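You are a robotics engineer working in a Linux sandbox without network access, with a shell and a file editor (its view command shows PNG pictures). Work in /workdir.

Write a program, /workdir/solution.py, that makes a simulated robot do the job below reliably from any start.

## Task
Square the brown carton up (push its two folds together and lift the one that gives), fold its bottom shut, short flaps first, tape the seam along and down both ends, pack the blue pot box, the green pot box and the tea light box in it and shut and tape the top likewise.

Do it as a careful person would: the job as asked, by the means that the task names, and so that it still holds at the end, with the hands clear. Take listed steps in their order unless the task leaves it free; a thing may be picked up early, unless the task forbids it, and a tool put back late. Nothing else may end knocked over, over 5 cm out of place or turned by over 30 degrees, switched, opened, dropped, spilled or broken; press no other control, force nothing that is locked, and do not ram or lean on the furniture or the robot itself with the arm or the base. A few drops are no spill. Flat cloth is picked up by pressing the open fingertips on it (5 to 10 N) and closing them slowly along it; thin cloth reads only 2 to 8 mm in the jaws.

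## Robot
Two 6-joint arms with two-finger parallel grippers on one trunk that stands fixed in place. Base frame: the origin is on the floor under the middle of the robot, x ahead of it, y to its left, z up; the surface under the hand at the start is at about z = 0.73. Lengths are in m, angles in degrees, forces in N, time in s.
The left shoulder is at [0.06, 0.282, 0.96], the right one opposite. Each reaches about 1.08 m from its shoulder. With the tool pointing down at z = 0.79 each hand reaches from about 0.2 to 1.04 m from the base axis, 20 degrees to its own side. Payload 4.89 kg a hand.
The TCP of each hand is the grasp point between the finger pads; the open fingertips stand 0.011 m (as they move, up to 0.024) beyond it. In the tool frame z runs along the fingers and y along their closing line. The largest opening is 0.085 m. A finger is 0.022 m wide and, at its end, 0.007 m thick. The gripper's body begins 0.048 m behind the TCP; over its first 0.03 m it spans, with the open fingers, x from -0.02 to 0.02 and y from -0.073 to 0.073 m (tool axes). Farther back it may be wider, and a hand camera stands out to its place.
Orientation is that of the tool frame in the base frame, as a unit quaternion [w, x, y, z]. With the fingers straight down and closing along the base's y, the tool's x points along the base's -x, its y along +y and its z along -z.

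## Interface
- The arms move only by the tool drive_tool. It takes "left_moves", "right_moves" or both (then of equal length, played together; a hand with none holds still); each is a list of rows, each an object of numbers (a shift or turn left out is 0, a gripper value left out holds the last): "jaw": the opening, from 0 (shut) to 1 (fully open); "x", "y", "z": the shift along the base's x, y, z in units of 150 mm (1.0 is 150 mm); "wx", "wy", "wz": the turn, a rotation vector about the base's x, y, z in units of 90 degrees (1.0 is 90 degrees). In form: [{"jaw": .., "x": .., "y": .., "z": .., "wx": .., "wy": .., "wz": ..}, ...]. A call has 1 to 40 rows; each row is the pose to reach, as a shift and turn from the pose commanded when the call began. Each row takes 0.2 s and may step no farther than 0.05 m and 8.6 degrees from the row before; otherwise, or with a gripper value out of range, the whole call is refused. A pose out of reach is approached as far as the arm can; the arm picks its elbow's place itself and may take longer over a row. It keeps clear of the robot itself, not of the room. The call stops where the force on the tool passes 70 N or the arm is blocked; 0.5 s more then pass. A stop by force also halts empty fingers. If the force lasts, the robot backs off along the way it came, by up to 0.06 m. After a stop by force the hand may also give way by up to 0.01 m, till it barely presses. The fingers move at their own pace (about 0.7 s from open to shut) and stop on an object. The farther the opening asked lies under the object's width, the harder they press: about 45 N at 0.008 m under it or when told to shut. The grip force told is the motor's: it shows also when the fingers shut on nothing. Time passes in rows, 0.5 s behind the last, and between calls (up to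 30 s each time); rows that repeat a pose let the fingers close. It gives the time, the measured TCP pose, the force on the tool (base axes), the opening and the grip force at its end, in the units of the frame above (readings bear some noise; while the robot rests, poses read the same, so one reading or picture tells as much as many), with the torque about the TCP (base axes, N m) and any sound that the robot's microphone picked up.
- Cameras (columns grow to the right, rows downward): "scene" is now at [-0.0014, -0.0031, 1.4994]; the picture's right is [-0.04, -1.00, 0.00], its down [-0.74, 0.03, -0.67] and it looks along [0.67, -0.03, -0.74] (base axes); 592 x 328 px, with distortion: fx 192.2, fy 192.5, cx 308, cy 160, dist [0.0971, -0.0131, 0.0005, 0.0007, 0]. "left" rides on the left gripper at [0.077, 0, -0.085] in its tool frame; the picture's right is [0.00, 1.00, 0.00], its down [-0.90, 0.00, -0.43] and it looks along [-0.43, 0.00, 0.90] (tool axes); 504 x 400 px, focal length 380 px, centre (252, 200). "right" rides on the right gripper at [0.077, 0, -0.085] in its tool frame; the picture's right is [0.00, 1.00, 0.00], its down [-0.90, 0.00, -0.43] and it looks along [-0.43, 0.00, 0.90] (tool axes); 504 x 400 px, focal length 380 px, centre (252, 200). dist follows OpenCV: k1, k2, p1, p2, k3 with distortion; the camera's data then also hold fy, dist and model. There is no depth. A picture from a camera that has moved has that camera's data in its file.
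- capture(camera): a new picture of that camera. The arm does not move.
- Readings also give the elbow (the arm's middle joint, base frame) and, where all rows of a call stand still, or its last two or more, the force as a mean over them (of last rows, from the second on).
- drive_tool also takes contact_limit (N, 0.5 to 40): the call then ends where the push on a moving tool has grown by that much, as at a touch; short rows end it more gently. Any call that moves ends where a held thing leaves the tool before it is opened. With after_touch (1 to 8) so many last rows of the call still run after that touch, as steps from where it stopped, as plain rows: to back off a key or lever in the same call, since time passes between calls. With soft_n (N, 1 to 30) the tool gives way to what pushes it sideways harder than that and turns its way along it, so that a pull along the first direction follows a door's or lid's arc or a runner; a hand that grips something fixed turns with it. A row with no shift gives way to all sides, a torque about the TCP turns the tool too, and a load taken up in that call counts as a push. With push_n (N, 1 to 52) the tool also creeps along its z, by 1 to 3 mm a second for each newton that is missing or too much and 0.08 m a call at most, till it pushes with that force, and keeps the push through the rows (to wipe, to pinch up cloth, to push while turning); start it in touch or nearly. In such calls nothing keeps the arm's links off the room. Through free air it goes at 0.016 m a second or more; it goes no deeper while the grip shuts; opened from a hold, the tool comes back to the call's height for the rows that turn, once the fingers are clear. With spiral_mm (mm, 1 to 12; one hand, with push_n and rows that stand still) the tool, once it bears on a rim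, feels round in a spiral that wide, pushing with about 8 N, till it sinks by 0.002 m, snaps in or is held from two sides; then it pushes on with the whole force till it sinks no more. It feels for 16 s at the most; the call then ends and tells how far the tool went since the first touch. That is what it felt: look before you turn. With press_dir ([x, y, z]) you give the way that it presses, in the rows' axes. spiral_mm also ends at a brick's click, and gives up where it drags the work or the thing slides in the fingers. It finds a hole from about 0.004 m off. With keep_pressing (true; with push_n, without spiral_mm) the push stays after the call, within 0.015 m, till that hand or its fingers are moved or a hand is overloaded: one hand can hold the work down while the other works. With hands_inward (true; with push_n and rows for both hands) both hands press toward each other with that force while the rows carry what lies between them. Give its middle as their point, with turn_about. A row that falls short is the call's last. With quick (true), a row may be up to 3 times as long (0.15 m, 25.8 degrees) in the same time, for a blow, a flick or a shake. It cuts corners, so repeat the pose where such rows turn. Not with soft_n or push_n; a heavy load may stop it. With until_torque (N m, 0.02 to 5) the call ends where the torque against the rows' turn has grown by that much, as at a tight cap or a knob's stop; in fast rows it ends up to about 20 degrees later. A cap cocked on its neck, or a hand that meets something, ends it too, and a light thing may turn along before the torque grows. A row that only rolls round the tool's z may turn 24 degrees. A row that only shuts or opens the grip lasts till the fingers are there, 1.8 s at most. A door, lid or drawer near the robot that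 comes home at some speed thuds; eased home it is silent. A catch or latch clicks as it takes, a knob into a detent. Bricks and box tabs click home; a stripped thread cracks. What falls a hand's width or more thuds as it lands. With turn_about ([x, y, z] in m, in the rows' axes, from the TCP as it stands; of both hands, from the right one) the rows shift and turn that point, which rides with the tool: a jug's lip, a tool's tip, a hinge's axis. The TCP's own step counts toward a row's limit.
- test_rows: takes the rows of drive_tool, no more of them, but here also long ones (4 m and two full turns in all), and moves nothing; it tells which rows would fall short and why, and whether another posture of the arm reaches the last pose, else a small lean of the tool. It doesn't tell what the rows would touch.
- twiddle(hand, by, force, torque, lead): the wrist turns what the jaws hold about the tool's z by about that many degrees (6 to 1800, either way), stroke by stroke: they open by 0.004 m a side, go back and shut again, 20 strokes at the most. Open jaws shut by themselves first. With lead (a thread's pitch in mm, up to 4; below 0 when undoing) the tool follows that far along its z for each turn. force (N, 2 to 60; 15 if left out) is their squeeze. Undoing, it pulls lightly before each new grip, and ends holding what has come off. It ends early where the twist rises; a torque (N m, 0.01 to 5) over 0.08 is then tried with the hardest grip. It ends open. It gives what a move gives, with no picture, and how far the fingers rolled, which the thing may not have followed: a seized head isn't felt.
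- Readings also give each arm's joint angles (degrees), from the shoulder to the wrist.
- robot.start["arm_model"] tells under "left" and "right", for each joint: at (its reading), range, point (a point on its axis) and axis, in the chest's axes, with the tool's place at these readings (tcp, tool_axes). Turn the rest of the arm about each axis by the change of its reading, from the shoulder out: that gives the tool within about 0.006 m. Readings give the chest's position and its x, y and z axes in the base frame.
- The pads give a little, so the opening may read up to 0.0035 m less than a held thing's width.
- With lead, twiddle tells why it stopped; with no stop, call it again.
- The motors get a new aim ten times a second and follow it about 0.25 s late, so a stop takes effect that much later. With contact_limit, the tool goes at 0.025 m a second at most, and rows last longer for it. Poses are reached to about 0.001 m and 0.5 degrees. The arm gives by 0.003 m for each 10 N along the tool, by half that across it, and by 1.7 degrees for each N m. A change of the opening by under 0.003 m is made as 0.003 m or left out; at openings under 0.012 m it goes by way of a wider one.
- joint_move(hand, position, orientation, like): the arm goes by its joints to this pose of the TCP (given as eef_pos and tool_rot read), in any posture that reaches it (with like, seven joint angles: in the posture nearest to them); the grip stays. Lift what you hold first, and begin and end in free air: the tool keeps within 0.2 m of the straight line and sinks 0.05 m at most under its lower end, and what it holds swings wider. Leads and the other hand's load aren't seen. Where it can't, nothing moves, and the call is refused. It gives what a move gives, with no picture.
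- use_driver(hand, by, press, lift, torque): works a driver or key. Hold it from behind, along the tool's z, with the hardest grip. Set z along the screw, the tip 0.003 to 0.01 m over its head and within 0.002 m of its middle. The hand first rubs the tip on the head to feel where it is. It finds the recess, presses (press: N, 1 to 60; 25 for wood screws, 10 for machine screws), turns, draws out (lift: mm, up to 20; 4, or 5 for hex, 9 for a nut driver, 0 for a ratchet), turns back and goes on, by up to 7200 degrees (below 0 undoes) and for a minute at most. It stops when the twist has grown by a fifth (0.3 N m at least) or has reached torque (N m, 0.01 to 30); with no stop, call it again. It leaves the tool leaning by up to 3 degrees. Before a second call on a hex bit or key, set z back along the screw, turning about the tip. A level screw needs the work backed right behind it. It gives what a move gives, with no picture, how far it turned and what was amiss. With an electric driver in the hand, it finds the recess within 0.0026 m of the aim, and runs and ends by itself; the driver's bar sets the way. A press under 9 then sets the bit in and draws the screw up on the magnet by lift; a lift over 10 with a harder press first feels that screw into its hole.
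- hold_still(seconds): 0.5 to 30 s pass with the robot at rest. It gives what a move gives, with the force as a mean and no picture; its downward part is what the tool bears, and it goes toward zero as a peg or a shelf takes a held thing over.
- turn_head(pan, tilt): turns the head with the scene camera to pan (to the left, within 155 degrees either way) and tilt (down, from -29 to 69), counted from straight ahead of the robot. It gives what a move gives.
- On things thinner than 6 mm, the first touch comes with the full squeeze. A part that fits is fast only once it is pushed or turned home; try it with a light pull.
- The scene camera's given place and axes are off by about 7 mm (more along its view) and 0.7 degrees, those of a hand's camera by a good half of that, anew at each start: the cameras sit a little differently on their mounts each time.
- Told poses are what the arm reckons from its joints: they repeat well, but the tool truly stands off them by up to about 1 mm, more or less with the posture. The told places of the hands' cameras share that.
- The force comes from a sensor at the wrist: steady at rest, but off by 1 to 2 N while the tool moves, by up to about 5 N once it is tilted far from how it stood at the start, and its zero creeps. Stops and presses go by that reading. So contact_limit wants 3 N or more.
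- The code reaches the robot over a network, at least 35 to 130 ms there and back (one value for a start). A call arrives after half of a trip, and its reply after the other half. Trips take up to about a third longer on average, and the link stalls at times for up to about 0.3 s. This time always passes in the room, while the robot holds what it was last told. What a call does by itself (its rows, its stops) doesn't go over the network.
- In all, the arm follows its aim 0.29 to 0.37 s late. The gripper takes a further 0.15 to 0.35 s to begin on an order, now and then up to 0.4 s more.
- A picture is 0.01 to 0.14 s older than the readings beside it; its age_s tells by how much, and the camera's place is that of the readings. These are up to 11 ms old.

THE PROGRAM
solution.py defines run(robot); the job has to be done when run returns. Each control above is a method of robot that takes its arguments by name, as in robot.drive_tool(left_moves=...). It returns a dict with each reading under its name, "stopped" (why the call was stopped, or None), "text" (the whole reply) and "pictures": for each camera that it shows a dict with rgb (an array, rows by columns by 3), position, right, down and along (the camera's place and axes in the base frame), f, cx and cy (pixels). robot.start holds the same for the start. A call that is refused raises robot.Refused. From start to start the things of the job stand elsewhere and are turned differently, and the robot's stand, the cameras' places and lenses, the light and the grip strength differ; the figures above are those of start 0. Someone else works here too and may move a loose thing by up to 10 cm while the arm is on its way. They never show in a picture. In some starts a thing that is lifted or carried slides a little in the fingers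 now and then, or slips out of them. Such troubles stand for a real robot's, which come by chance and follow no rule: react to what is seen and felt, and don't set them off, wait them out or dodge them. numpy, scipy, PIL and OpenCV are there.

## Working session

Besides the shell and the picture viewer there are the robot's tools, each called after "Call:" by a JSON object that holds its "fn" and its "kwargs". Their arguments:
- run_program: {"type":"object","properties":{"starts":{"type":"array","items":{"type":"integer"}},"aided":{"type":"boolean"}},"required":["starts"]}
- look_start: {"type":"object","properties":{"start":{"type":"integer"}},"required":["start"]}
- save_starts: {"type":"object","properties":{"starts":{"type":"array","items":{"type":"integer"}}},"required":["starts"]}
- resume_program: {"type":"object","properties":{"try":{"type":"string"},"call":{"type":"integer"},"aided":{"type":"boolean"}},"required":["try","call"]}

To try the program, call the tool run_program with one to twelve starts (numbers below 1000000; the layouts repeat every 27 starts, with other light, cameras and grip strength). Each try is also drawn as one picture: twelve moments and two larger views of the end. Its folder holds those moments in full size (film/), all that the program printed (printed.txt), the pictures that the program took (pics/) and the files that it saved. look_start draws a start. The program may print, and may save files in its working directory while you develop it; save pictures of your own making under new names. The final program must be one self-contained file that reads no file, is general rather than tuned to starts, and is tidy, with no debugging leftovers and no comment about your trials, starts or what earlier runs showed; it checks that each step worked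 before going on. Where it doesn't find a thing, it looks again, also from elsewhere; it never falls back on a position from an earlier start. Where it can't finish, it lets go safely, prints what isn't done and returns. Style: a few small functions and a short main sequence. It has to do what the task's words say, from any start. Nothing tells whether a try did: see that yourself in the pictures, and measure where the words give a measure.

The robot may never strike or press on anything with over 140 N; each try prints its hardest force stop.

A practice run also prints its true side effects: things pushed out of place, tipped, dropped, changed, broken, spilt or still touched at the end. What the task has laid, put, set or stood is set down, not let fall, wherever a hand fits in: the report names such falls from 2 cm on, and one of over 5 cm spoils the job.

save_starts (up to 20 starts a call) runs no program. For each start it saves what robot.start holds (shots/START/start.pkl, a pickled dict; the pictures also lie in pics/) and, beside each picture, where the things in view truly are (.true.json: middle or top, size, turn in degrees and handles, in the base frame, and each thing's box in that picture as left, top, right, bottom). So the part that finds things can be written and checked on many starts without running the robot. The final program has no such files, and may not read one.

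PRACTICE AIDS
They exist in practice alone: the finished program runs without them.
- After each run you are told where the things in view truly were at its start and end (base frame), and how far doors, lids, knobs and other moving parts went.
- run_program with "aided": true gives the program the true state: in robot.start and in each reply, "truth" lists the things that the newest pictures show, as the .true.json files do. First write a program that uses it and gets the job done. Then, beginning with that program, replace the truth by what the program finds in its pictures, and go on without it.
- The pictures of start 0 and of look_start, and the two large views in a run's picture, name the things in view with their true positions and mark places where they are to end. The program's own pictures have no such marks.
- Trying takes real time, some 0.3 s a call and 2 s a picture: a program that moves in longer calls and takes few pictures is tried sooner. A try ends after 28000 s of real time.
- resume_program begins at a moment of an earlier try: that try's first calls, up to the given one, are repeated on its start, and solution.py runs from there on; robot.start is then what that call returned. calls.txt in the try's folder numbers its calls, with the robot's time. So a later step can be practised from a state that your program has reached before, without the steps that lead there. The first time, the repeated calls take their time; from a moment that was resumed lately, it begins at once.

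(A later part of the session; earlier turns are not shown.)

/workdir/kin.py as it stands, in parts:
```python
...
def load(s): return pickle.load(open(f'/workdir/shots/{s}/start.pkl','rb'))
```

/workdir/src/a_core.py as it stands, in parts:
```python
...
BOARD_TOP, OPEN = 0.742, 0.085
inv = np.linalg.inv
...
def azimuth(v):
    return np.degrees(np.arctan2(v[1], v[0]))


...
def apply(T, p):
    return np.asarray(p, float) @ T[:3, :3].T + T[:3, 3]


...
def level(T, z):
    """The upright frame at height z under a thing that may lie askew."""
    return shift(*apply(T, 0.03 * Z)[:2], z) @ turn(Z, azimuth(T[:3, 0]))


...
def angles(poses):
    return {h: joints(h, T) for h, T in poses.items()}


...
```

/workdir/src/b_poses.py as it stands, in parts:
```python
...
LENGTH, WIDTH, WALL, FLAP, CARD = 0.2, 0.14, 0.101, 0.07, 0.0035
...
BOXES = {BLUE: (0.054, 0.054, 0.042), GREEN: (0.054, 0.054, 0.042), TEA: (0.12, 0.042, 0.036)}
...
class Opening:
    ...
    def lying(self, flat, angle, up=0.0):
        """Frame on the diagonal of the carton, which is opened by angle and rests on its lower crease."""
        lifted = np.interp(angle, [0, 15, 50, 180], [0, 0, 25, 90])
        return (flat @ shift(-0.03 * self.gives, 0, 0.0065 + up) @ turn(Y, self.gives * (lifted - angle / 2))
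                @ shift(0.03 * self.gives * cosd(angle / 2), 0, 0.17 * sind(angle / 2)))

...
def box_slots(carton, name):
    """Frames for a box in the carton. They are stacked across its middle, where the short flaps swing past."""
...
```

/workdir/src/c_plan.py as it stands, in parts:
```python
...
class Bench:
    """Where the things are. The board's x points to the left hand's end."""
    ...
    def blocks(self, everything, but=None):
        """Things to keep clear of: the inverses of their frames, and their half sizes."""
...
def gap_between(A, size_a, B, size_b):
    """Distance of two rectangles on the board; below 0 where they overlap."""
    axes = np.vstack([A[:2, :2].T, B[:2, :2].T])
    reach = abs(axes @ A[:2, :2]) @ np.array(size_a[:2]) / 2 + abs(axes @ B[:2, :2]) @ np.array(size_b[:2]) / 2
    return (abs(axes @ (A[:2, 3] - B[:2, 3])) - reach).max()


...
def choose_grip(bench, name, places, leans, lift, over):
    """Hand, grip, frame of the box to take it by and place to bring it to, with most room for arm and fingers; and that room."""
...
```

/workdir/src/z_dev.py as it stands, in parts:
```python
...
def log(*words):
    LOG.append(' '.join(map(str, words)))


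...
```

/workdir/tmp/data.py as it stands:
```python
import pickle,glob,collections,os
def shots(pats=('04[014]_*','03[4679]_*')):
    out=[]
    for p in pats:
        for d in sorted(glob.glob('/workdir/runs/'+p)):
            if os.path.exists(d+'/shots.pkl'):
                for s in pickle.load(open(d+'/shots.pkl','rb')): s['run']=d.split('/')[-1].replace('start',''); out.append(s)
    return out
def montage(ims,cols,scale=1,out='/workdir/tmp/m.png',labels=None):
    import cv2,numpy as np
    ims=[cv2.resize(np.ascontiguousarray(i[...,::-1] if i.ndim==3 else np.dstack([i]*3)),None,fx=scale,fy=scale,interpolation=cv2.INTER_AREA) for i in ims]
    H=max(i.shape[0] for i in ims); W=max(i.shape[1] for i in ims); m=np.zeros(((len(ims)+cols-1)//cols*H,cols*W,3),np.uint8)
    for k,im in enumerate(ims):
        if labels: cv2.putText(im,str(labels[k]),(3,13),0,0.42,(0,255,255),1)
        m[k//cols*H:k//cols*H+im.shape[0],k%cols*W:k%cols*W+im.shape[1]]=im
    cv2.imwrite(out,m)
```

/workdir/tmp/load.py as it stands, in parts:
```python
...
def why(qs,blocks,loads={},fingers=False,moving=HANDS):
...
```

Call:
{"fn": "run_program", "kwargs": {"starts": [153,154,155,156,157,158,159,160], "aided": true}}

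```text
start 153: the program ran to its end; ended at 693 s after 297 calls; force stops 0; side effects: pk lights was dropped, not set down; pk blue was dropped, not set down; blue pot box was let fall 29 cm into its place; tea light box was let fall 24 cm into its place; picture: runs/057_start153/film.png
truly, at the start (base frame, m): blue pot box middle [0.436, -0.062, 0.763], turned 141.0 degrees; brown carton inside top [0.636, 0.216, 0.815], turned -135.0 degrees; green pot box middle [0.415, -0.212, 0.763], turned -34.0 degrees; tea light box middle [0.323, -0.022, 0.76], turned -26.0 degrees; brown carton left bottom flap middle [0.631, 0.264, 0.75], turned to 0.0 degrees (shut 90.0, open 0.0); brown carton front bottom flap middle [0.606, 0.246, 0.744], turned to 0.0 degrees (shut 90.0, open 0.0); brown carton left wall middle [0.689, 0.206, 0.75], turned to 2.0 degrees (shut 90.0, open 0.0); brown carton back bottom flap middle [0.507, 0.147, 0.753], turned to 0.0 degrees (shut 90.0, open 0.0); brown carton right top flap middle [0.605, 0.006, 0.746], turned to -0.0 degrees (shut 90.0, open 0.0); brown carton back top flap middle [0.629, 0.025, 0.753], turned to 0.0 degrees (shut 90.0, open 0.0); packing board middle [0.625, 0.128, 0.736], turned -135.0 degrees; carton leaflet middle [0.827, -0.212, 0.863], turned -132.0 degrees; brown carton back wall middle [0.568, 0.086, 0.753], turned to 178.0 degrees (shut 90.0, open 0.0); brown carton left top flap middle [0.747, 0.147, 0.75], turned to 0.0 degrees (shut 90.0, open 0.0); brown carton front top flap middle [0.728, 0.123, 0.744], turned to 0.0 degrees (shut 90.0, open 0.0); red tape gun middle [0.839, 0.343, 0.771], turned -50.0 degrees
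truly, at the end (base frame, m): brown carton middle [0.622, 0.083, 0.794], turned -136.0 degrees; blue pot box middle [0.591, 0.112, 0.766], turned 134.0 degrees; brown carton back top flap middle [0.512, 0.187, 0.88], turned to -12.0 degrees (shut 90.0, open 0.0); brown carton back wall middle [0.517, 0.182, 0.794], turned to 92.4 degrees (shut 90.0, open 0.0); brown carton left top flap middle [0.618, 0.178, 0.837], turned to 97.3 degrees (shut 90.0, open 0.0); brown carton left wall middle [0.642, 0.204, 0.794], turned to 87.6 degrees (shut 90.0, open 0.0); brown carton right top flap middle [0.521, 0.087, 0.846], turned to 82.9 degrees (shut 90.0, open 0.0); brown carton back bottom flap middle [0.542, 0.157, 0.744], turned to 90.3 degrees (shut 90.0, open 0.0); brown carton front top flap middle [0.619, 0.086, 0.881], turned to 6.0 degrees (shut 90.0, open 0.0); brown carton left bottom flap middle [0.618, 0.178, 0.748], turned to 90.8 degrees (shut 90.0, open 0.0)
truly, parts that move: brown carton left bottom flap turns from 90 (shut) to 0 (open) degrees: 0 at the start, 0 to 172 on the way, 90.8 at the end; brown carton front bottom flap turns from 90 (shut) to 0 (open) degrees: 0 at the start, 0 to 90.7 on the way, 90 at the end; brown carton left wall turns from 90 (shut) to 0 (open) degrees: 2 at the start, 2 to 135 on the way, 87.6 at the end; brown carton back bottom flap turns from 90 (shut) to 0 (open) degrees: 0 at the start, 0 to 90.6 on the way, 90.3 at the end; brown carton right top flap turns from 90 (shut) to 0 (open) degrees: -0 at the start, -0.2 to 141.7 on the way, 82.9 at the end; brown carton back top flap turns from 90 (shut) to 0 (open) degrees: 0 at the start, -98.3 to 5.6 on the way, -12 at the end; brown carton back wall turns from 90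 (shut) to 0 (open) degrees: 178 at the start, 45 to 178 on the way, 92.4 at the end; brown carton left top flap turns from 90 (shut) to 0 (open) degrees: 0 at the start, 0 to 172 on the way, 97.3 at the end
Stopped: stopped in row 13 (left hand): the force on the tool changed by as much as was asked; the commanded pose now lies on the row's line, as far along as the tool got. Not done: fold the long flaps of the top, tape the seam of the top, take the hands away.
190:the blue pot box is not where it should be; 202:INJ blue; 203:the blue pot box is not where it should be; 237:INJ gree; 238:the green pot box is not where it should be; 276:INJ tea ; 277:the tea light box is not where it should be; 293:stop; 293:stopped in row 13 (left hand): the force on the tool changed by as much as was asked; the commanded pose now lies on the row's line, as far along as the tool got

start 154: the program ran to its end; ended at 717 s after 325 calls; force stops 0; side effects: pk green was dropped, not set down; green pot box was let fall 22 cm into its place; picture: runs/057_start154/film.png
truly, at the start (base frame, m): brown carton middle [0.66, 0.179, 0.744], turned -124.0 degrees; blue pot box middle [0.55, -0.119, 0.763], turned 21.0 degrees; brown carton inside top [0.623, 0.204, 0.815], turned -124.0 degrees; green pot box middle [0.358, -0.199, 0.763], turned -37.0 degrees; tea light box middle [0.388, -0.046, 0.76], turned 23.0 degrees; carton leaflet middle [0.798, -0.28, 0.863], turned -133.0 degrees; brown carton right top flap middle [0.632, -0.008, 0.746], turned to -0.0 degrees (shut 90.0, open 0.0); brown carton left bottom flap middle [0.609, 0.25, 0.75], turned to 0.0 degrees (shut 90.0, open 0.0); red tape gun middle [0.85, 0.278, 0.771], turned -48.0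 degrees; brown carton back top flap middle [0.652, 0.015, 0.753], turned to 0.0 degrees (shut 90.0, open 0.0); brown carton left wall middle [0.677, 0.204, 0.75], turned to 2.0 degrees (shut 90.0, open 0.0); brown carton front bottom flap middle [0.589, 0.228, 0.744], turned to 0.0 degrees (shut 90.0, open 0.0); brown carton right wall middle [0.564, 0.039, 0.746], turned to 2.0 degrees (shut 90.0, open 0.0); brown carton back wall middle [0.581, 0.064, 0.753], turned to 178.0 degrees (shut 90.0, open 0.0); brown carton left top flap middle [0.745, 0.157, 0.75], turned to 0.0 degrees (shut 90.0, open 0.0); packing board middle [0.644, 0.055, 0.736], turned -133.0 degrees
truly, at the end (base frame, m): brown carton middle [0.644, 0.049, 0.794], turned -131.0 degrees; tea light box middle [0.58, 0.103, 0.798], turned 139.0 degrees; brown carton back top flap middle [0.511, 0.157, 0.868], turned to -49.6 degrees (shut 90.0, open 0.0); brown carton left top flap middle [0.633, 0.144, 0.85], turned to 75.6 degrees (shut 90.0, open 0.0); brown carton back wall middle [0.531, 0.139, 0.794], turned to 92.7 degrees (shut 90.0, open 0.0); brown carton left wall middle [0.654, 0.171, 0.794], turned to 87.3 degrees (shut 90.0, open 0.0)
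truly, parts that move: brown carton right top flap turns from 90 (shut) to 0 (open) degrees: -0 at the start, -0 to 124.7 on the way, 71.4 at the end; brown carton left bottom flap turns from 90 (shut) to 0 (open) degrees: 0 at the start, 0 to 172 on the way, 97.8 at the end; brown carton back top flap turns from 90 (shut) to 0 (open) degrees: 0 at the start, -99.5 to 2.3 on the way, -49.6 at the end; brown carton left wall turns from 90 (shut) to 0 (open) degrees: 2 at the start, 2 to 135 on the way, 87.3 at the end; brown carton front bottom flap turns from 90 (shut) to 0 (open) degrees: 0 at the start, 0 to 90.6 on the way, 90.4 at the end; brown carton right wall turns from 90 (shut) to 0 (open) degrees: 2 at the start, 2 to 135 on the way, 87.3 at the end; brown carton back wall turns from 90 (shut) to 0 (open) degrees: 178 at the start, 45 to 178 on the way, 92.7 at the end; brown carton left top flap turns from 90 (shut) to 0 (open) degrees: 0 at the start, 0 to 139.9 on the way, 75.6 at the end
Stopped: stopped in row 29 (right hand): the force on the tool changed by as much as was asked; the commanded pose now lies on the row's line, as far along as the tool got. Not done: fold the short flaps of the top, fold the long flaps of the top, tape the seam of the top, take the hands away.
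238:INJ blue; 239:the blue pot box is not where it should be; 275:INJ gree; 276:the green pot box is not where it should be; 290:INJ tea ; 291:the tea light box is not where it should be; 321:stop; 321:stopped in row 29 (right hand): the force on the tool changed by as much as was asked; the commanded pose now lies on the row's line, as far along as the tool got

start 155: the program ran to its end; ended at 644 s after 273 calls; force stops 0; side effects: none; picture: runs/057_start155/film.png
truly, at the start (base frame, m): blue pot box middle [0.58, -0.181, 0.763], turned -159.0 degrees; brown carton inside top [0.658, 0.142, 0.815], turned -134.0 degrees; green pot box middle [0.305, -0.129, 0.763], turned 59.0 degrees; tea light box middle [0.359, -0.011, 0.76], turned 13.0 degrees; brown carton left bottom flap middle [0.652, 0.19, 0.75], turned to 0.0 degrees (shut 90.0, open 0.0); brown carton front bottom flap middle [0.629, 0.171, 0.744], turned to 0.0 degrees (shut 90.0, open 0.0); carton leaflet middle [0.868, -0.182, 0.863], turned -126.0 degrees; brown carton left wall middle [0.711, 0.132, 0.75], turned to 2.0 degrees (shut 90.0, open 0.0); brown carton back bottom flap middle [0.531, 0.071, 0.753], turned to 0.0 degrees (shut 90.0, open 0.0); packing board middle [0.649, 0.054, 0.736], turned -134.0 degrees; brown carton back wall middle [0.593, 0.011, 0.753], turned to 178.0 degrees (shut 90.0, open 0.0); brown carton right top flap middle [0.63, -0.068, 0.746], turned to -0.0 degrees (shut 90.0, open 0.0); brown carton left top flap middle [0.77, 0.075, 0.75], turned to 0.0 degrees (shut 90.0, open 0.0); brown carton back top flap middle [0.654, -0.05, 0.753], turned to 0.0 degrees (shut 90.0, open 0.0); brown carton front top flap middle [0.752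, 0.051, 0.744], turned to 0.0 degrees (shut 90.0, open 0.0); red tape gun middle [0.86, 0.272, 0.771], turned -49.0 degrees
truly, at the end (base frame, m): brown carton middle [0.634, 0.064, 0.794], turned -134.0 degrees; blue pot box middle [0.58, -0.18, 0.763], turned -158.0 degrees; brown carton inside top [0.583, 0.114, 0.75], turned -134.0 degrees; green pot box middle [0.305, -0.129, 0.763], turned 59.0 degrees; tea light box middle [0.401, -0.165, 0.76], turned 46.0 degrees; brown carton back top flap middle [0.507, 0.178, 0.868], turned to -49.6 degrees (shut 90.0, open 0.0); brown carton left top flap middle [0.651, 0.184, 0.877], turned to 1.4 degrees (shut 90.0, open 0.0); brown carton back wall middle [0.527, 0.159, 0.794], turned to 92.7 degrees (shut 90.0, open 0.0); brown carton left wall middle [0.651, 0.185, 0.794], turned to 87.3 degrees (shut 90.0, open 0.0); brown carton right top flap middle [0.51, 0.039, 0.877], turned to 0.2 degrees (shut 90.0, open 0.0)
truly, parts that move: brown carton left bottom flap turns from 90 (shut) to 0 (open) degrees: 0 at the start, 0 to 172 on the way, 97.8 at the end; brown carton front bottom flap turns from 90 (shut) to 0 (open) degrees: 0 at the start, 0 to 90.7 on the way, 90.5 at the end; brown carton left wall turns from 90 (shut) to 0 (open) degrees: 2 at the start, 2 to 135 on the way, 87.3 at the end; brown carton back bottom flap turns from 90 (shut) to 0 (open) degrees: 0 at the start, 0 to 90.7 on the way, 90.4 at the end; brown carton back wall turns from 90 (shut) to 0 (open) degrees: 178 at the start, 45 to 178 on the way, 92.7 at the end; brown carton right top flap turns from 90 (shut) to 0 (open) degrees: -0 at the start, -0 to 1 on the way, 0.2 at the end; brown carton left top flap turns from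 90 (shut) to 0 (open) degrees: 0 at the start, 0 to 4.7 on the way, 1.4 at the end; brown carton back top flap turns from 90 (shut) to 0 (open) degrees: 0 at the start, -100 to 0.8 on the way, -49.6 at the end
Stopped: something is in the place of the blue pot box. Not done: pack the blue pot box, pack the green pot box, pack the tea light box, fold the short flaps of the top, fold the long flaps of the top, tape the seam of the top, take the hands away.
216:INJ blue; 217:the blue pot box is not where it should be; 219:no blue pot box; 226:no blue pot box; 226:the blue pot box is not where it should be; 233:no blue pot box; 233:the blue pot box is not where it should be; 248:stop; 251:stop; 254:stop; 255:something is in the place of the blue pot box

start 156: the program ran to its end; ended at 720 s after 322 calls; force stops 0; side effects: pk green was dropped, not set down; green pot box was let fall 21 cm into its place; picture: runs/057_start156/film.png
truly, at the start (base frame, m): brown carton middle [0.674, 0.106, 0.744], turned -138.0 degrees; blue pot box middle [0.384, -0.045, 0.763], turned 28.0 degrees; brown carton inside top [0.644, 0.138, 0.815], turned -138.0 degrees; green pot box middle [0.436, -0.111, 0.763], turned 17.0 degrees; tea light box middle [0.344, -0.201, 0.76], turned 132.0 degrees; carton leaflet middle [0.781, -0.233, 0.863], turned -137.0 degrees; brown carton left bottom flap middle [0.641, 0.187, 0.75], turned to 0.0 degrees (shut 90.0, open 0.0); brown carton right top flap middle [0.604, -0.07, 0.746], turned to -0.0 degrees (shut 90.0, open 0.0); brown carton front bottom flap middle [0.616, 0.169, 0.744], turned to 0.0 degrees (shut 90.0, open 0.0); brown carton back top flap middle [0.629, -0.053, 0.753], turned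 to 0.0 degrees (shut 90.0, open 0.0); brown carton right wall middle [0.549, -0.009, 0.746], turned to 2.0 degrees (shut 90.0, open 0.0); brown carton left wall middle [0.697, 0.126, 0.75], turned to 2.0 degrees (shut 90.0, open 0.0); brown carton back wall middle [0.571, 0.011, 0.753], turned to 178.0 degrees (shut 90.0, open 0.0); red tape gun middle [0.853, 0.257, 0.771], turned -53.0 degrees; brown carton back bottom flap middle [0.513, 0.075, 0.753], turned to 0.0 degrees (shut 90.0, open 0.0); packing board middle [0.63, 0.051, 0.736], turned -138.0 degrees
truly, at the end (base frame, m): brown carton middle [0.637, 0.051, 0.794], turned -137.0 degrees; tea light box middle [0.58, 0.112, 0.798], turned -46.0 degrees; brown carton back top flap middle [0.516, 0.172, 0.868], turned to -49.1 degrees (shut 90.0, open 0.0); brown carton back wall middle [0.534, 0.152, 0.794], turned to 92.1 degrees (shut 90.0, open 0.0); brown carton left top flap middle [0.635, 0.147, 0.849], turned to 77.5 degrees (shut 90.0, open 0.0); brown carton left wall middle [0.659, 0.172, 0.794], turned to 87.9 degrees (shut 90.0, open 0.0); brown carton right top flap middle [0.536, 0.056, 0.851], turned to 73.9 degrees (shut 90.0, open 0.0)
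truly, parts that move: brown carton left bottom flap turns from 90 (shut) to 0 (open) degrees: 0 at the start, 0 to 172 on the way, 98.1 at the end; brown carton right top flap turns from 90 (shut) to 0 (open) degrees: -0 at the start, -0.3 to 129.2 on the way, 73.9 at the end; brown carton front bottom flap turns from 90 (shut) to 0 (open) degrees: 0 at the start, 0 to 90.7 on the way, 90.5 at the end; brown carton back top flap turns from 90 (shut) to 0 (open) degrees: 0 at the start, -98.6 to 0.8 on the way, -49.1 at the end; brown carton right wall turns from 90 (shut) to 0 (open) degrees: 2 at the start, 2 to 135 on the way, 87.9 at the end; brown carton left wall turns from 90 (shut) to 0 (open) degrees: 2 at the start, 2 to 135 on the way, 87.9 at the end; brown carton back wall turns from 90 (shut) to 0 (open) degrees: 178 at the start, 45 to 178 on the way, 92.1 at the end; brown carton back bottom flap turns from 90 (shut) to 0 (open) degrees: 0 at the start, 0 to 90.7 on the way, 90.4 at the end
Stopped: stopped in row 29 (right hand): the force on the tool changed by as much as was asked; the commanded pose now lies on the row's line, as far along as the tool got. Not done: fold the short flaps of the top, fold the long flaps of the top, tape the seam of the top, take the hands away.
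236:INJ blue; 237:the blue pot box is not where it should be; 272:INJ gree; 273:the green pot box is not where it should be; 287:INJ tea ; 288:the tea light box is not where it should be; 318:stop; 318:stopped in row 29 (right hand): the force on the tool changed by as much as was asked; the commanded pose now lies on the row's line, as far along as the tool got

start 157: the program ran to its end; ended at 981 s after 426 calls; force stops 0; side effects: pk blue was dropped, not set down; pk green was dropped, not set down; pk lights was dropped, not set down; blue pot box was let fall 26 cm into its place; green pot box was let fall 28 cm into its place; tea light box was let fall 22 cm into its place; picture: runs/057_start157/film.png
truly, at the start (base frame, m): blue pot box middle [0.584, -0.091, 0.763], turned -5.0 degrees; brown carton inside top [0.708, 0.272, 0.815], turned -138.0 degrees; green pot box middle [0.479, -0.159, 0.763], turned 146.0 degrees; tea light box middle [0.499, 0.033, 0.76], turned -118.0 degrees; brown carton left bottom flap middle [0.705, 0.321, 0.75], turned to 0.0 degrees (shut 90.0, open 0.0); brown carton front bottom flap middle [0.68, 0.303, 0.744], turned to 0.0 degrees (shut 90.0, open 0.0); brown carton back bottom flap middle [0.577, 0.209, 0.753], turned to 0.0 degrees (shut 90.0, open 0.0); brown carton right bottom flap middle [0.557, 0.186, 0.746], turned to -0.0 degrees (shut 90.0, open 0.0); brown carton right top flap middle [0.668, 0.064, 0.746], turned to -0.0 degrees (shut 90.0, open 0.0); brown carton left wall middle [0.761, 0.26, 0.75], turned to 2.0 degrees (shut 90.0, open 0.0); brown carton back top flap middle [0.693, 0.081, 0.753], turned to 0.0 degrees (shut 90.0, open 0.0); carton leaflet middle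 [0.864, -0.169, 0.863], turned -134.0 degrees; brown carton back wall middle [0.635, 0.145, 0.753], turned to 178.0 degrees (shut 90.0, open 0.0); brown carton right wall middle [0.613, 0.125, 0.746], turned to 2.0 degrees (shut 90.0, open 0.0); packing board middle [0.693, 0.185, 0.736], turned -138.0 degrees
truly, at the end (base frame, m): brown carton middle [0.567, 0.07, 0.794], turned -137.0 degrees; brown carton back top flap middle [0.491, 0.146, 0.844], turned to 90.9 degrees (shut 90.0, open 0.0); brown carton left top flap middle [0.566, 0.166, 0.835], turned to 100.7 degrees (shut 90.0, open 0.0); brown carton back wall middle [0.467, 0.172, 0.794], turned to 91.5 degrees (shut 90.0, open 0.0); brown carton left wall middle [0.591, 0.191, 0.794], turned to 88.5 degrees (shut 90.0, open 0.0); brown carton front top flap middle [0.543, 0.096, 0.845], turned to 90.8 degrees (shut 90.0, open 0.0); brown carton right top flap middle [0.467, 0.076, 0.833], turned to 102.8 degrees (shut 90.0, open 0.0); brown carton back bottom flap middle [0.491, 0.146, 0.744], turned to 90.0 degrees (shut 90.0, open 0.0)
truly, parts that move: brown carton left bottom flap turns from 90 (shut) to 0 (open) degrees: 0 at the start, 0 to 172 on the way, 89.7 at the end; brown carton front bottom flap turns from 90 (shut) to 0 (open) degrees: 0 at the start, 0 to 90.6 on the way, 90 at the end; brown carton back bottom flap turns from 90 (shut) to 0 (open) degrees: 0 at the start, 0 to 90.7 on the way, 90 at the end; brown carton right bottom flap turns from 90 (shut) to 0 (open) degrees: -0 at the start, -0 to 172 on the way, 90 at the end; brown carton right top flap turns from 90 (shut) to 0 (open) degrees: -0 at the start, -0 to 172 on the way, 102.8 at the end; brown carton left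 wall turns from 90 (shut) to 0 (open) degrees: 2 at the start, 2 to 135 on the way, 88.5 at the end; brown carton back top flap turns from 90 (shut) to 0 (open) degrees: 0 at the start, -97.5 to 90.9 on the way, 90.9 at the end; brown carton back wall turns from 90 (shut) to 0 (open) degrees: 178 at the start, 45 to 178 on the way, 91.5 at the end
102:the tape gun is not where it should be; 222:INJ blue; 223:the blue pot box is not where it should be; 238:no blue pot box; 262:INJ gree; 263:the green pot box is not where it should be; 265:no green pot box; 278:no green pot box; 296:INJ tea ; 297:the tea light box is not where it should be

start 158: the program ran to its end; ended at 680 s after 293 calls; force stops 0; side effects: pk green was dropped, not set down; green pot box was let fall 18 cm into its place; picture: runs/057_start158/film.png
truly, at the start (base frame, m): brown carton middle [0.672, 0.11, 0.744], turned -137.0 degrees; blue pot box middle [0.492, -0.185, 0.763], turned -61.0 degrees; brown carton inside top [0.641, 0.142, 0.815], turned -137.0 degrees; green pot box middle [0.368, 0.008, 0.763], turned 175.0 degrees; tea light box middle [0.302, -0.138, 0.76], turned -23.0 degrees; carton leaflet middle [0.837, -0.268, 0.863], turned -145.0 degrees; brown carton left bottom flap middle [0.637, 0.19, 0.75], turned to 0.0 degrees (shut 90.0, open 0.0); red tape gun middle [0.847, 0.264, 0.771], turned -52.0 degrees; brown carton front bottom flap middle [0.612, 0.173, 0.744], turned to 0.0 degrees (shut 90.0, open 0.0); brown carton right top flap middle [0.605, -0.067, 0.746], turned to -0.0 degrees (shut 90.0, open 0.0); brown carton back top flap middle [0.629, -0.049, 0.753], turned to 0.0 degrees (shut 90.0, open 0.0); brown carton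 left wall middle [0.694, 0.131, 0.75], turned to 2.0 degrees (shut 90.0, open 0.0); brown carton back wall middle [0.57, 0.014, 0.753], turned to 178.0 degrees (shut 90.0, open 0.0); brown carton left top flap middle [0.75, 0.071, 0.75], turned to 0.0 degrees (shut 90.0, open 0.0); packing board middle [0.628, 0.054, 0.736], turned -137.0 degrees; brown carton front top flap middle [0.731, 0.047, 0.744], turned to 0.0 degrees (shut 90.0, open 0.0)
truly, at the end (base frame, m): brown carton middle [0.647, 0.018, 0.794], turned -136.0 degrees; green pot box middle [0.561, 0.065, 0.776], turned -133.0 degrees; tea light box middle [0.598, 0.067, 0.817], turned -45.0 degrees; brown carton back top flap middle [0.523, 0.136, 0.868], turned to -50.3 degrees (shut 90.0, open 0.0); brown carton back wall middle [0.542, 0.116, 0.794], turned to 92.7 degrees (shut 90.0, open 0.0); brown carton left top flap middle [0.644, 0.114, 0.852], turned to 72.3 degrees (shut 90.0, open 0.0)
truly, parts that move: brown carton left bottom flap turns from 90 (shut) to 0 (open) degrees: 0 at the start, 0 to 172 on the way, 96.7 at the end; brown carton front bottom flap turns from 90 (shut) to 0 (open) degrees: 0 at the start, 0 to 90.6 on the way, 90.3 at the end; brown carton right top flap turns from 90 (shut) to 0 (open) degrees: -0 at the start, -0 to 118.7 on the way, 67.7 at the end; brown carton back top flap turns from 90 (shut) to 0 (open) degrees: 0 at the start, -100.4 to 2.5 on the way, -50.3 at the end; brown carton left wall turns from 90 (shut) to 0 (open) degrees: 2 at the start, 2 to 135 on the way, 87.3 at the end; brown carton back wall turns from 90 (shut) to 0 (open) degrees: 178 at the start, 45 to 178 on the way, 92.7 at the end; brown carton left top flap turns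 from 90 (shut) to 0 (open) degrees: 0 at the start, 0 to 133.7 on the way, 72.3 at the end; brown carton front top flap turns from 90 (shut) to 0 (open) degrees: 0 at the start, -97.8 to 0.9 on the way, -48.6 at the end
Stopped: stopped in row 28 (right hand): the force on the tool changed by as much as was asked; the commanded pose now lies on the row's line, as far along as the tool got. Not done: fold the short flaps of the top, fold the long flaps of the top, tape the seam of the top, take the hands away.
206:INJ blue; 207:the blue pot box is not where it should be; 243:INJ gree; 244:the green pot box is not where it should be; 246:no green pot box; 248:no green pot box; 250:no green pot box; 264:INJ tea ; 265:the tea light box is not where it should be; 289:stop; 289:stopped in row 28 (right hand): the force on the tool changed by as much as was asked; the commanded pose now lies on the row's line, as far along as the tool got

start 159: the program ran to its end; ended at 981 s after 440 calls; force stops 0; side effects: pk blue was dropped, not set down; blue pot box was let fall 23 cm into its place; picture: runs/057_start159/film.png
truly, at the start (base frame, m): brown carton middle [0.701, 0.137, 0.744], turned -134.0 degrees; blue pot box middle [0.559, -0.21, 0.763], turned 29.0 degrees; brown carton inside top [0.669, 0.168, 0.815], turned -134.0 degrees; green pot box middle [0.48, -0.256, 0.763], turned 129.0 degrees; tea light box middle [0.354, -0.014, 0.76], turned 61.0 degrees; brown carton left bottom flap middle [0.662, 0.216, 0.75], turned to 0.0 degrees (shut 90.0, open 0.0); brown carton front bottom flap middle [0.639, 0.197, 0.744], turned to 0.0 degrees (shut 90.0, open 0.0); brown carton left wall middle [0.722, 0.159, 0.75], turned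 to 2.0 degrees (shut 90.0, open 0.0); red tape gun middle [0.869, 0.299, 0.771], turned -49.0 degrees; brown carton right top flap middle [0.642, -0.043, 0.746], turned to -0.0 degrees (shut 90.0, open 0.0); brown carton back top flap middle [0.666, -0.024, 0.753], turned to 0.0 degrees (shut 90.0, open 0.0); brown carton right wall middle [0.583, 0.014, 0.746], turned to 2.0 degrees (shut 90.0, open 0.0); brown carton back wall middle [0.604, 0.036, 0.753], turned to 178.0 degrees (shut 90.0, open 0.0); brown carton left top flap middle [0.781, 0.101, 0.75], turned to 0.0 degrees (shut 90.0, open 0.0); carton leaflet middle [0.824, -0.227, 0.863], turned -147.0 degrees; brown carton right bottom flap middle [0.524, 0.072, 0.746], turned to -0.0 degrees (shut 90.0, open 0.0)
truly, at the end (base frame, m): brown carton middle [0.66, 0.049, 0.794], turned -133.0 degrees; brown carton back top flap middle [0.578, 0.119, 0.845], turned to 90.6 degrees (shut 90.0, open 0.0); brown carton back wall middle [0.552, 0.143, 0.794], turned to 92.6 degrees (shut 90.0, open 0.0); brown carton left top flap middle [0.653, 0.144, 0.834], turned to 101.0 degrees (shut 90.0, open 0.0); brown carton left wall middle [0.676, 0.17, 0.794], turned to 87.4 degrees (shut 90.0, open 0.0)
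truly, parts that move: brown carton left bottom flap turns from 90 (shut) to 0 (open) degrees: 0 at the start, 0 to 172 on the way, 97.9 at the end; brown carton front bottom flap turns from 90 (shut) to 0 (open) degrees: 0 at the start, 0 to 90.6 on the way, 90 at the end; brown carton left wall turns from 90 (shut) to 0 (open) degrees: 2 at the start, 2 to 135 on the way, 87.4 at the end; brown carton right top flap turns from 90 (shut) to 0 (open) degrees: -0 at the start, -0 to 172 on the way, 100.6 at the end; brown carton back top flap turns from 90 (shut) to 0 (open) degrees: 0 at the start, -99.8 to 90.7 on the way, 90.6 at the end; brown carton right wall turns from 90 (shut) to 0 (open) degrees: 2 at the start, 2 to 135 on the way, 87.4 at the end; brown carton back wall turns from 90 (shut) to 0 (open) degrees: 178 at the start, 45 to 178 on the way, 92.6 at the end; brown carton left top flap turns from 90 (shut) to 0 (open) degrees: 0 at the start, 0 to 172 on the way, 101 at the end
blue pot box; 205:INJ blue; 206:the blue pot box is not where it should be; 241:INJ gree; 242:the green pot box is not where it should be; 300:INJ tea ; 301:the tea light box is not where it should be

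start 160: the program ran to its end; ended at 697 s after 291 calls; force stops 0; side effects: pk green was dropped, not set down; pk blue was dropped, not set down; blue pot box was let fall 16 cm into its place; green pot box was let fall 21 cm into its place; picture: runs/057_start160/film.png
truly, at the start (base frame, m): brown carton middle [0.665, 0.193, 0.744], turned -55.0 degrees; blue pot box middle [0.616, -0.172, 0.763], turned -37.0 degrees; brown carton inside top [0.628, 0.167, 0.815], turned -55.0 degrees; green pot box middle [0.485, -0.296, 0.763], turned 164.0 degrees; tea light box middle [0.44, -0.141, 0.76], turned -78.0 degrees; brown carton left wall middle [0.648, 0.217, 0.75], turned to 2.0 degrees (shut 90.0, open 0.0); brown carton left top flap middle [0.715, 0.264, 0.75], turned to 0.0 degrees (shut 90.0, open 0.0); brown carton left bottom flap middle [0.58, 0.17, 0.75], turned to 0.0 degrees (shut 90.0, open 0.0); brown carton front top flap middle [0.736, 0.242, 0.744], turned to 0.0 degrees (shut 90.0, open 0.0); brown carton front bottom flap middle [0.594, 0.143, 0.744], turned to 0.0 degrees (shut 90.0, open 0.0); carton leaflet middle [0.851, -0.187, 0.863], turned -140.0 degrees; packing board middle [0.667, 0.074, 0.736], turned -135.0 degrees; red tape gun middle [0.88, 0.291, 0.771], turned -50.0 degrees; brown carton back wall middle [0.745, 0.078, 0.753], turned to 178.0 degrees (shut 90.0, open 0.0); brown carton back top flap middle [0.815, 0.127, 0.753], turned to 0.0 degrees (shut 90.0, open 0.0); brown carton back bottom flap middle [0.674, 0.028, 0.753], turned to 0.0 degrees (shut 90.0, open 0.0)
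truly, at the end (base frame, m): brown carton middle [0.664, 0.033, 0.794], turned -145.0 degrees; tea light box middle [0.612, 0.098, 0.797], turned -53.0 degrees; brown carton back top flap middle [0.563, 0.169, 0.869], turned to -48.2 degrees (shut 90.0, open 0.0); brown carton back wall middle [0.578, 0.148, 0.794], turned to 91.5 degrees (shut 90.0, open 0.0); brown carton left top flap middle [0.678, 0.13, 0.857], turned to 64.0 degrees (shut 90.0, open 0.0)
truly, parts that move: brown carton left wall turns from 90 (shut) to 0 (open) degrees: 2 at the start, 2 to 135 on the way, 88.5 at the end; brown carton left top flap turns from 90 (shut) to 0 (open) degrees: 0 at the start, 0 to 119.3 on the way, 64 at the end; brown carton left bottom flap turns from 90 (shut) to 0 (open) degrees: 0 at the start, 0 to 172 on the way, 99.2 at the end; brown carton front top flap turns from 90 (shut) to 0 (open) degrees: 0 at the start, -99.6 to 0.4 on the way, -49.9 at the end; brown carton front bottom flap turns from 90 (shut) to 0 (open) degrees: 0 at the start, 0 to 91 on the way, 90.5 at the end; brown carton back wall turns from 90 (shut) to 0 (open) degrees: 178 at the start, 45 to 178 on the way, 91.5 at the end; brown carton back top flap turns from 90 (shut) to 0 (open) degrees: 0 at the start, -97.9 to 1.3 on the way, -48.2 at the end; brown carton back bottom flap turns from 90 (shut) to 0 (open) degrees: 0 at the start, 0 to 90.8 on the way, 90.5 at the end
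Stopped: stopped in row 27 (right hand): the force on the tool changed by as much as was asked; the commanded pose now lies on the row's line, as far along as the tool got. Not done: fold the short flaps of the top, fold the long flaps of the top, tape the seam of the top, take the hands away.
199:INJ blue; 200:the blue pot box is not where it should be; 234:INJ gree; 235:the green pot box is not where it should be; 242:no green pot box; 242:the green pot box is not where it should be; 244:no green pot box; 258:INJ tea ; 259:the tea light box is not where it should be; 287:stop; 287:stopped in row 27 (right hand): the force on the tool changed by as much as was asked; the commanded pose now lies on the row's line, as far along as the tool got
```

```bash
cd /workdir; export OMP_NUM_THREADS=1; cat > tmp/t16.py <<'E'
import sys; sys.path.insert(0,'/workdir/tmp')
from load import *
from data import *
ims=[];L=[]
for run in sys.argv[1:]:
    S=shots([run]); log=open('/workdir/runs/%s/log.txt'%run).read()
    inj=[int(n) for n in re.findall(r'^ *(\d+) t\d+ .*injected',log,re.M)]
    st=pickle.load(open('/workdir/runs/%s/states.pkl'%run,'rb'))
    for n in inj:
        s=next(s for s in S if s['n']>n); name=s['shape']; t=s['truth'].get(name)
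        nxt=next((x for x in st if x[0]>n),None); b=Bench(None,None); vars(b).update(pickle.loads(nxt[3])[0]['bench'])
        c=b.carton; T=b.lying.get(name); rel=inv(level(c,BOARD_TOP))
        line='%s %d %s true %s tilt %s | seen %s yaw %.0f'%(run[-3:],n,name[:4],t and apply(rel,t['centre']),t and t.get('tilt'),apply(rel@T,(0,0,BOXES[name][2]/2)),azimuth((rel@T)[:3,0]))
        if gap_between(T,(0,0),c,(LENGTH,WIDTH))<0:
            slots=box_slots(c,name); over=c[2,3]+FLAP+0.02-slots[0][2,3]; o,r=choose_grip(b,name,slots,[0],over,over)
            line+=' IN room %.3f %s'%(r,why(angles({o[0]:o[2]@o[1]}),b.blocks(True,but=name),{},True)); ims.append(s['pic']['rgb']); L.append('%s %d'%(run[-3:],n))
        print(line)
montage(ims,4,0.75,labels=L)
E
python3 tmp/t16.py 057_start15{3,4,5,6,7,8,9} 057_start160
```

```text
153 203 blue true [ 0.014 -0.023  0.028] tilt 5 | seen [ 0.013 -0.021  0.025] yaw 97 IN room 0.021 (0.009, 'left cam block14')
153 238 gree true [-0.365 -0.122  0.021] tilt 0 | seen [-0.364 -0.121  0.022] yaw 10
153 277 tea  true [-0.078  0.017  0.063] tilt 47 | seen [-0.044  0.006  0.021] yaw 91 IN room -0.001 (-0.013, 'left fing block10')
154 239 blue true [-0.227 -0.137  0.021] tilt 0 | seen [-0.225 -0.137  0.023] yaw 6
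154 276 gree true [-0.077 -0.007  0.035] tilt 88 | seen [-0.077 -0.004  0.03 ] yaw -174 IN room -0.010 (-0.022, 'left w3 block13')
154 291 tea  true [-0.238  0.019  0.018] tilt 0 | seen [-0.236  0.021  0.018] yaw 86
155 217 blue true [-0.011  0.041  0.042] tilt 137 | seen [-0.011  0.029  0.024] yaw 88 IN room 0.025 (0.014, 'left cam block15')
156 237 blue true [-0.192  0.031  0.021] tilt 180 | seen [-0.193  0.034  0.021] yaw 103
156 273 gree true [-0.066 -0.014  0.03 ] tilt 177 | seen [-0.069 -0.015  0.027] yaw 176 IN room -0.001 (-0.013, 'left w3 block13')
156 288 tea  true [-0.337 -0.065  0.018] tilt 0 | seen [-0.337 -0.067  0.021] yaw -115
157 223 blue true [-0.002  0.001  0.033] tilt 93 | seen [-0.003  0.002  0.029] yaw 129 IN room 0.025 (0.013, 'left knuckle block14')
157 263 gree true [0.01  0.036 0.033] tilt 92 | seen [-0.004  0.039  0.023] yaw -90 IN room 0.021 (0.009, 'left knuckle block14')
157 297 tea  true [ 0.005 -0.008  0.078] tilt 4 | seen [ 0.004 -0.009  0.077] yaw 90 IN room 0.025 (0.029, 'left knuckle block12')
158 207 blue true [-0.249 -0.111  0.021] tilt 0 | seen [-0.249 -0.112  0.022] yaw -16
158 244 gree true [-0.022  0.021  0.036] tilt 93 | seen [ 0.074 -0.023  0.067] yaw -90 IN room 0.003 (-0.011, 'left fing block17')
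158 265 tea  true [-0.268  0.039  0.018] tilt 0 | seen [-0.268  0.039  0.019] yaw -72
159 206 blue true [ 0.003 -0.025  0.025] tilt 0 | seen [ 0.002 -0.027  0.028] yaw 90 IN room 0.025 (0.015, 'left cam block14')
159 242 gree true [-0.133 -0.106  0.021] tilt 0 | seen [-0.133 -0.106  0.024] yaw 144
159 301 tea  true [-0.249  0.103  0.018] tilt 0 | seen [-0.247  0.101  0.019] yaw 15
160 200 blue true [-0.001  0.04   0.025] tilt 179 | seen [-0.002  0.039  0.026] yaw 88 IN room 0.020 (0.008, 'left knuckle block14')
160 235 gree true [-0.057 -0.026  0.049] tilt 91 | seen [0.    0.031 0.023] yaw -89 IN room 0.025 (0.014, 'left cam block15')
160 259 tea  true [-0.172 -0.078  0.018] tilt 0 | seen [-0.172 -0.081  0.02 ] yaw 79
```

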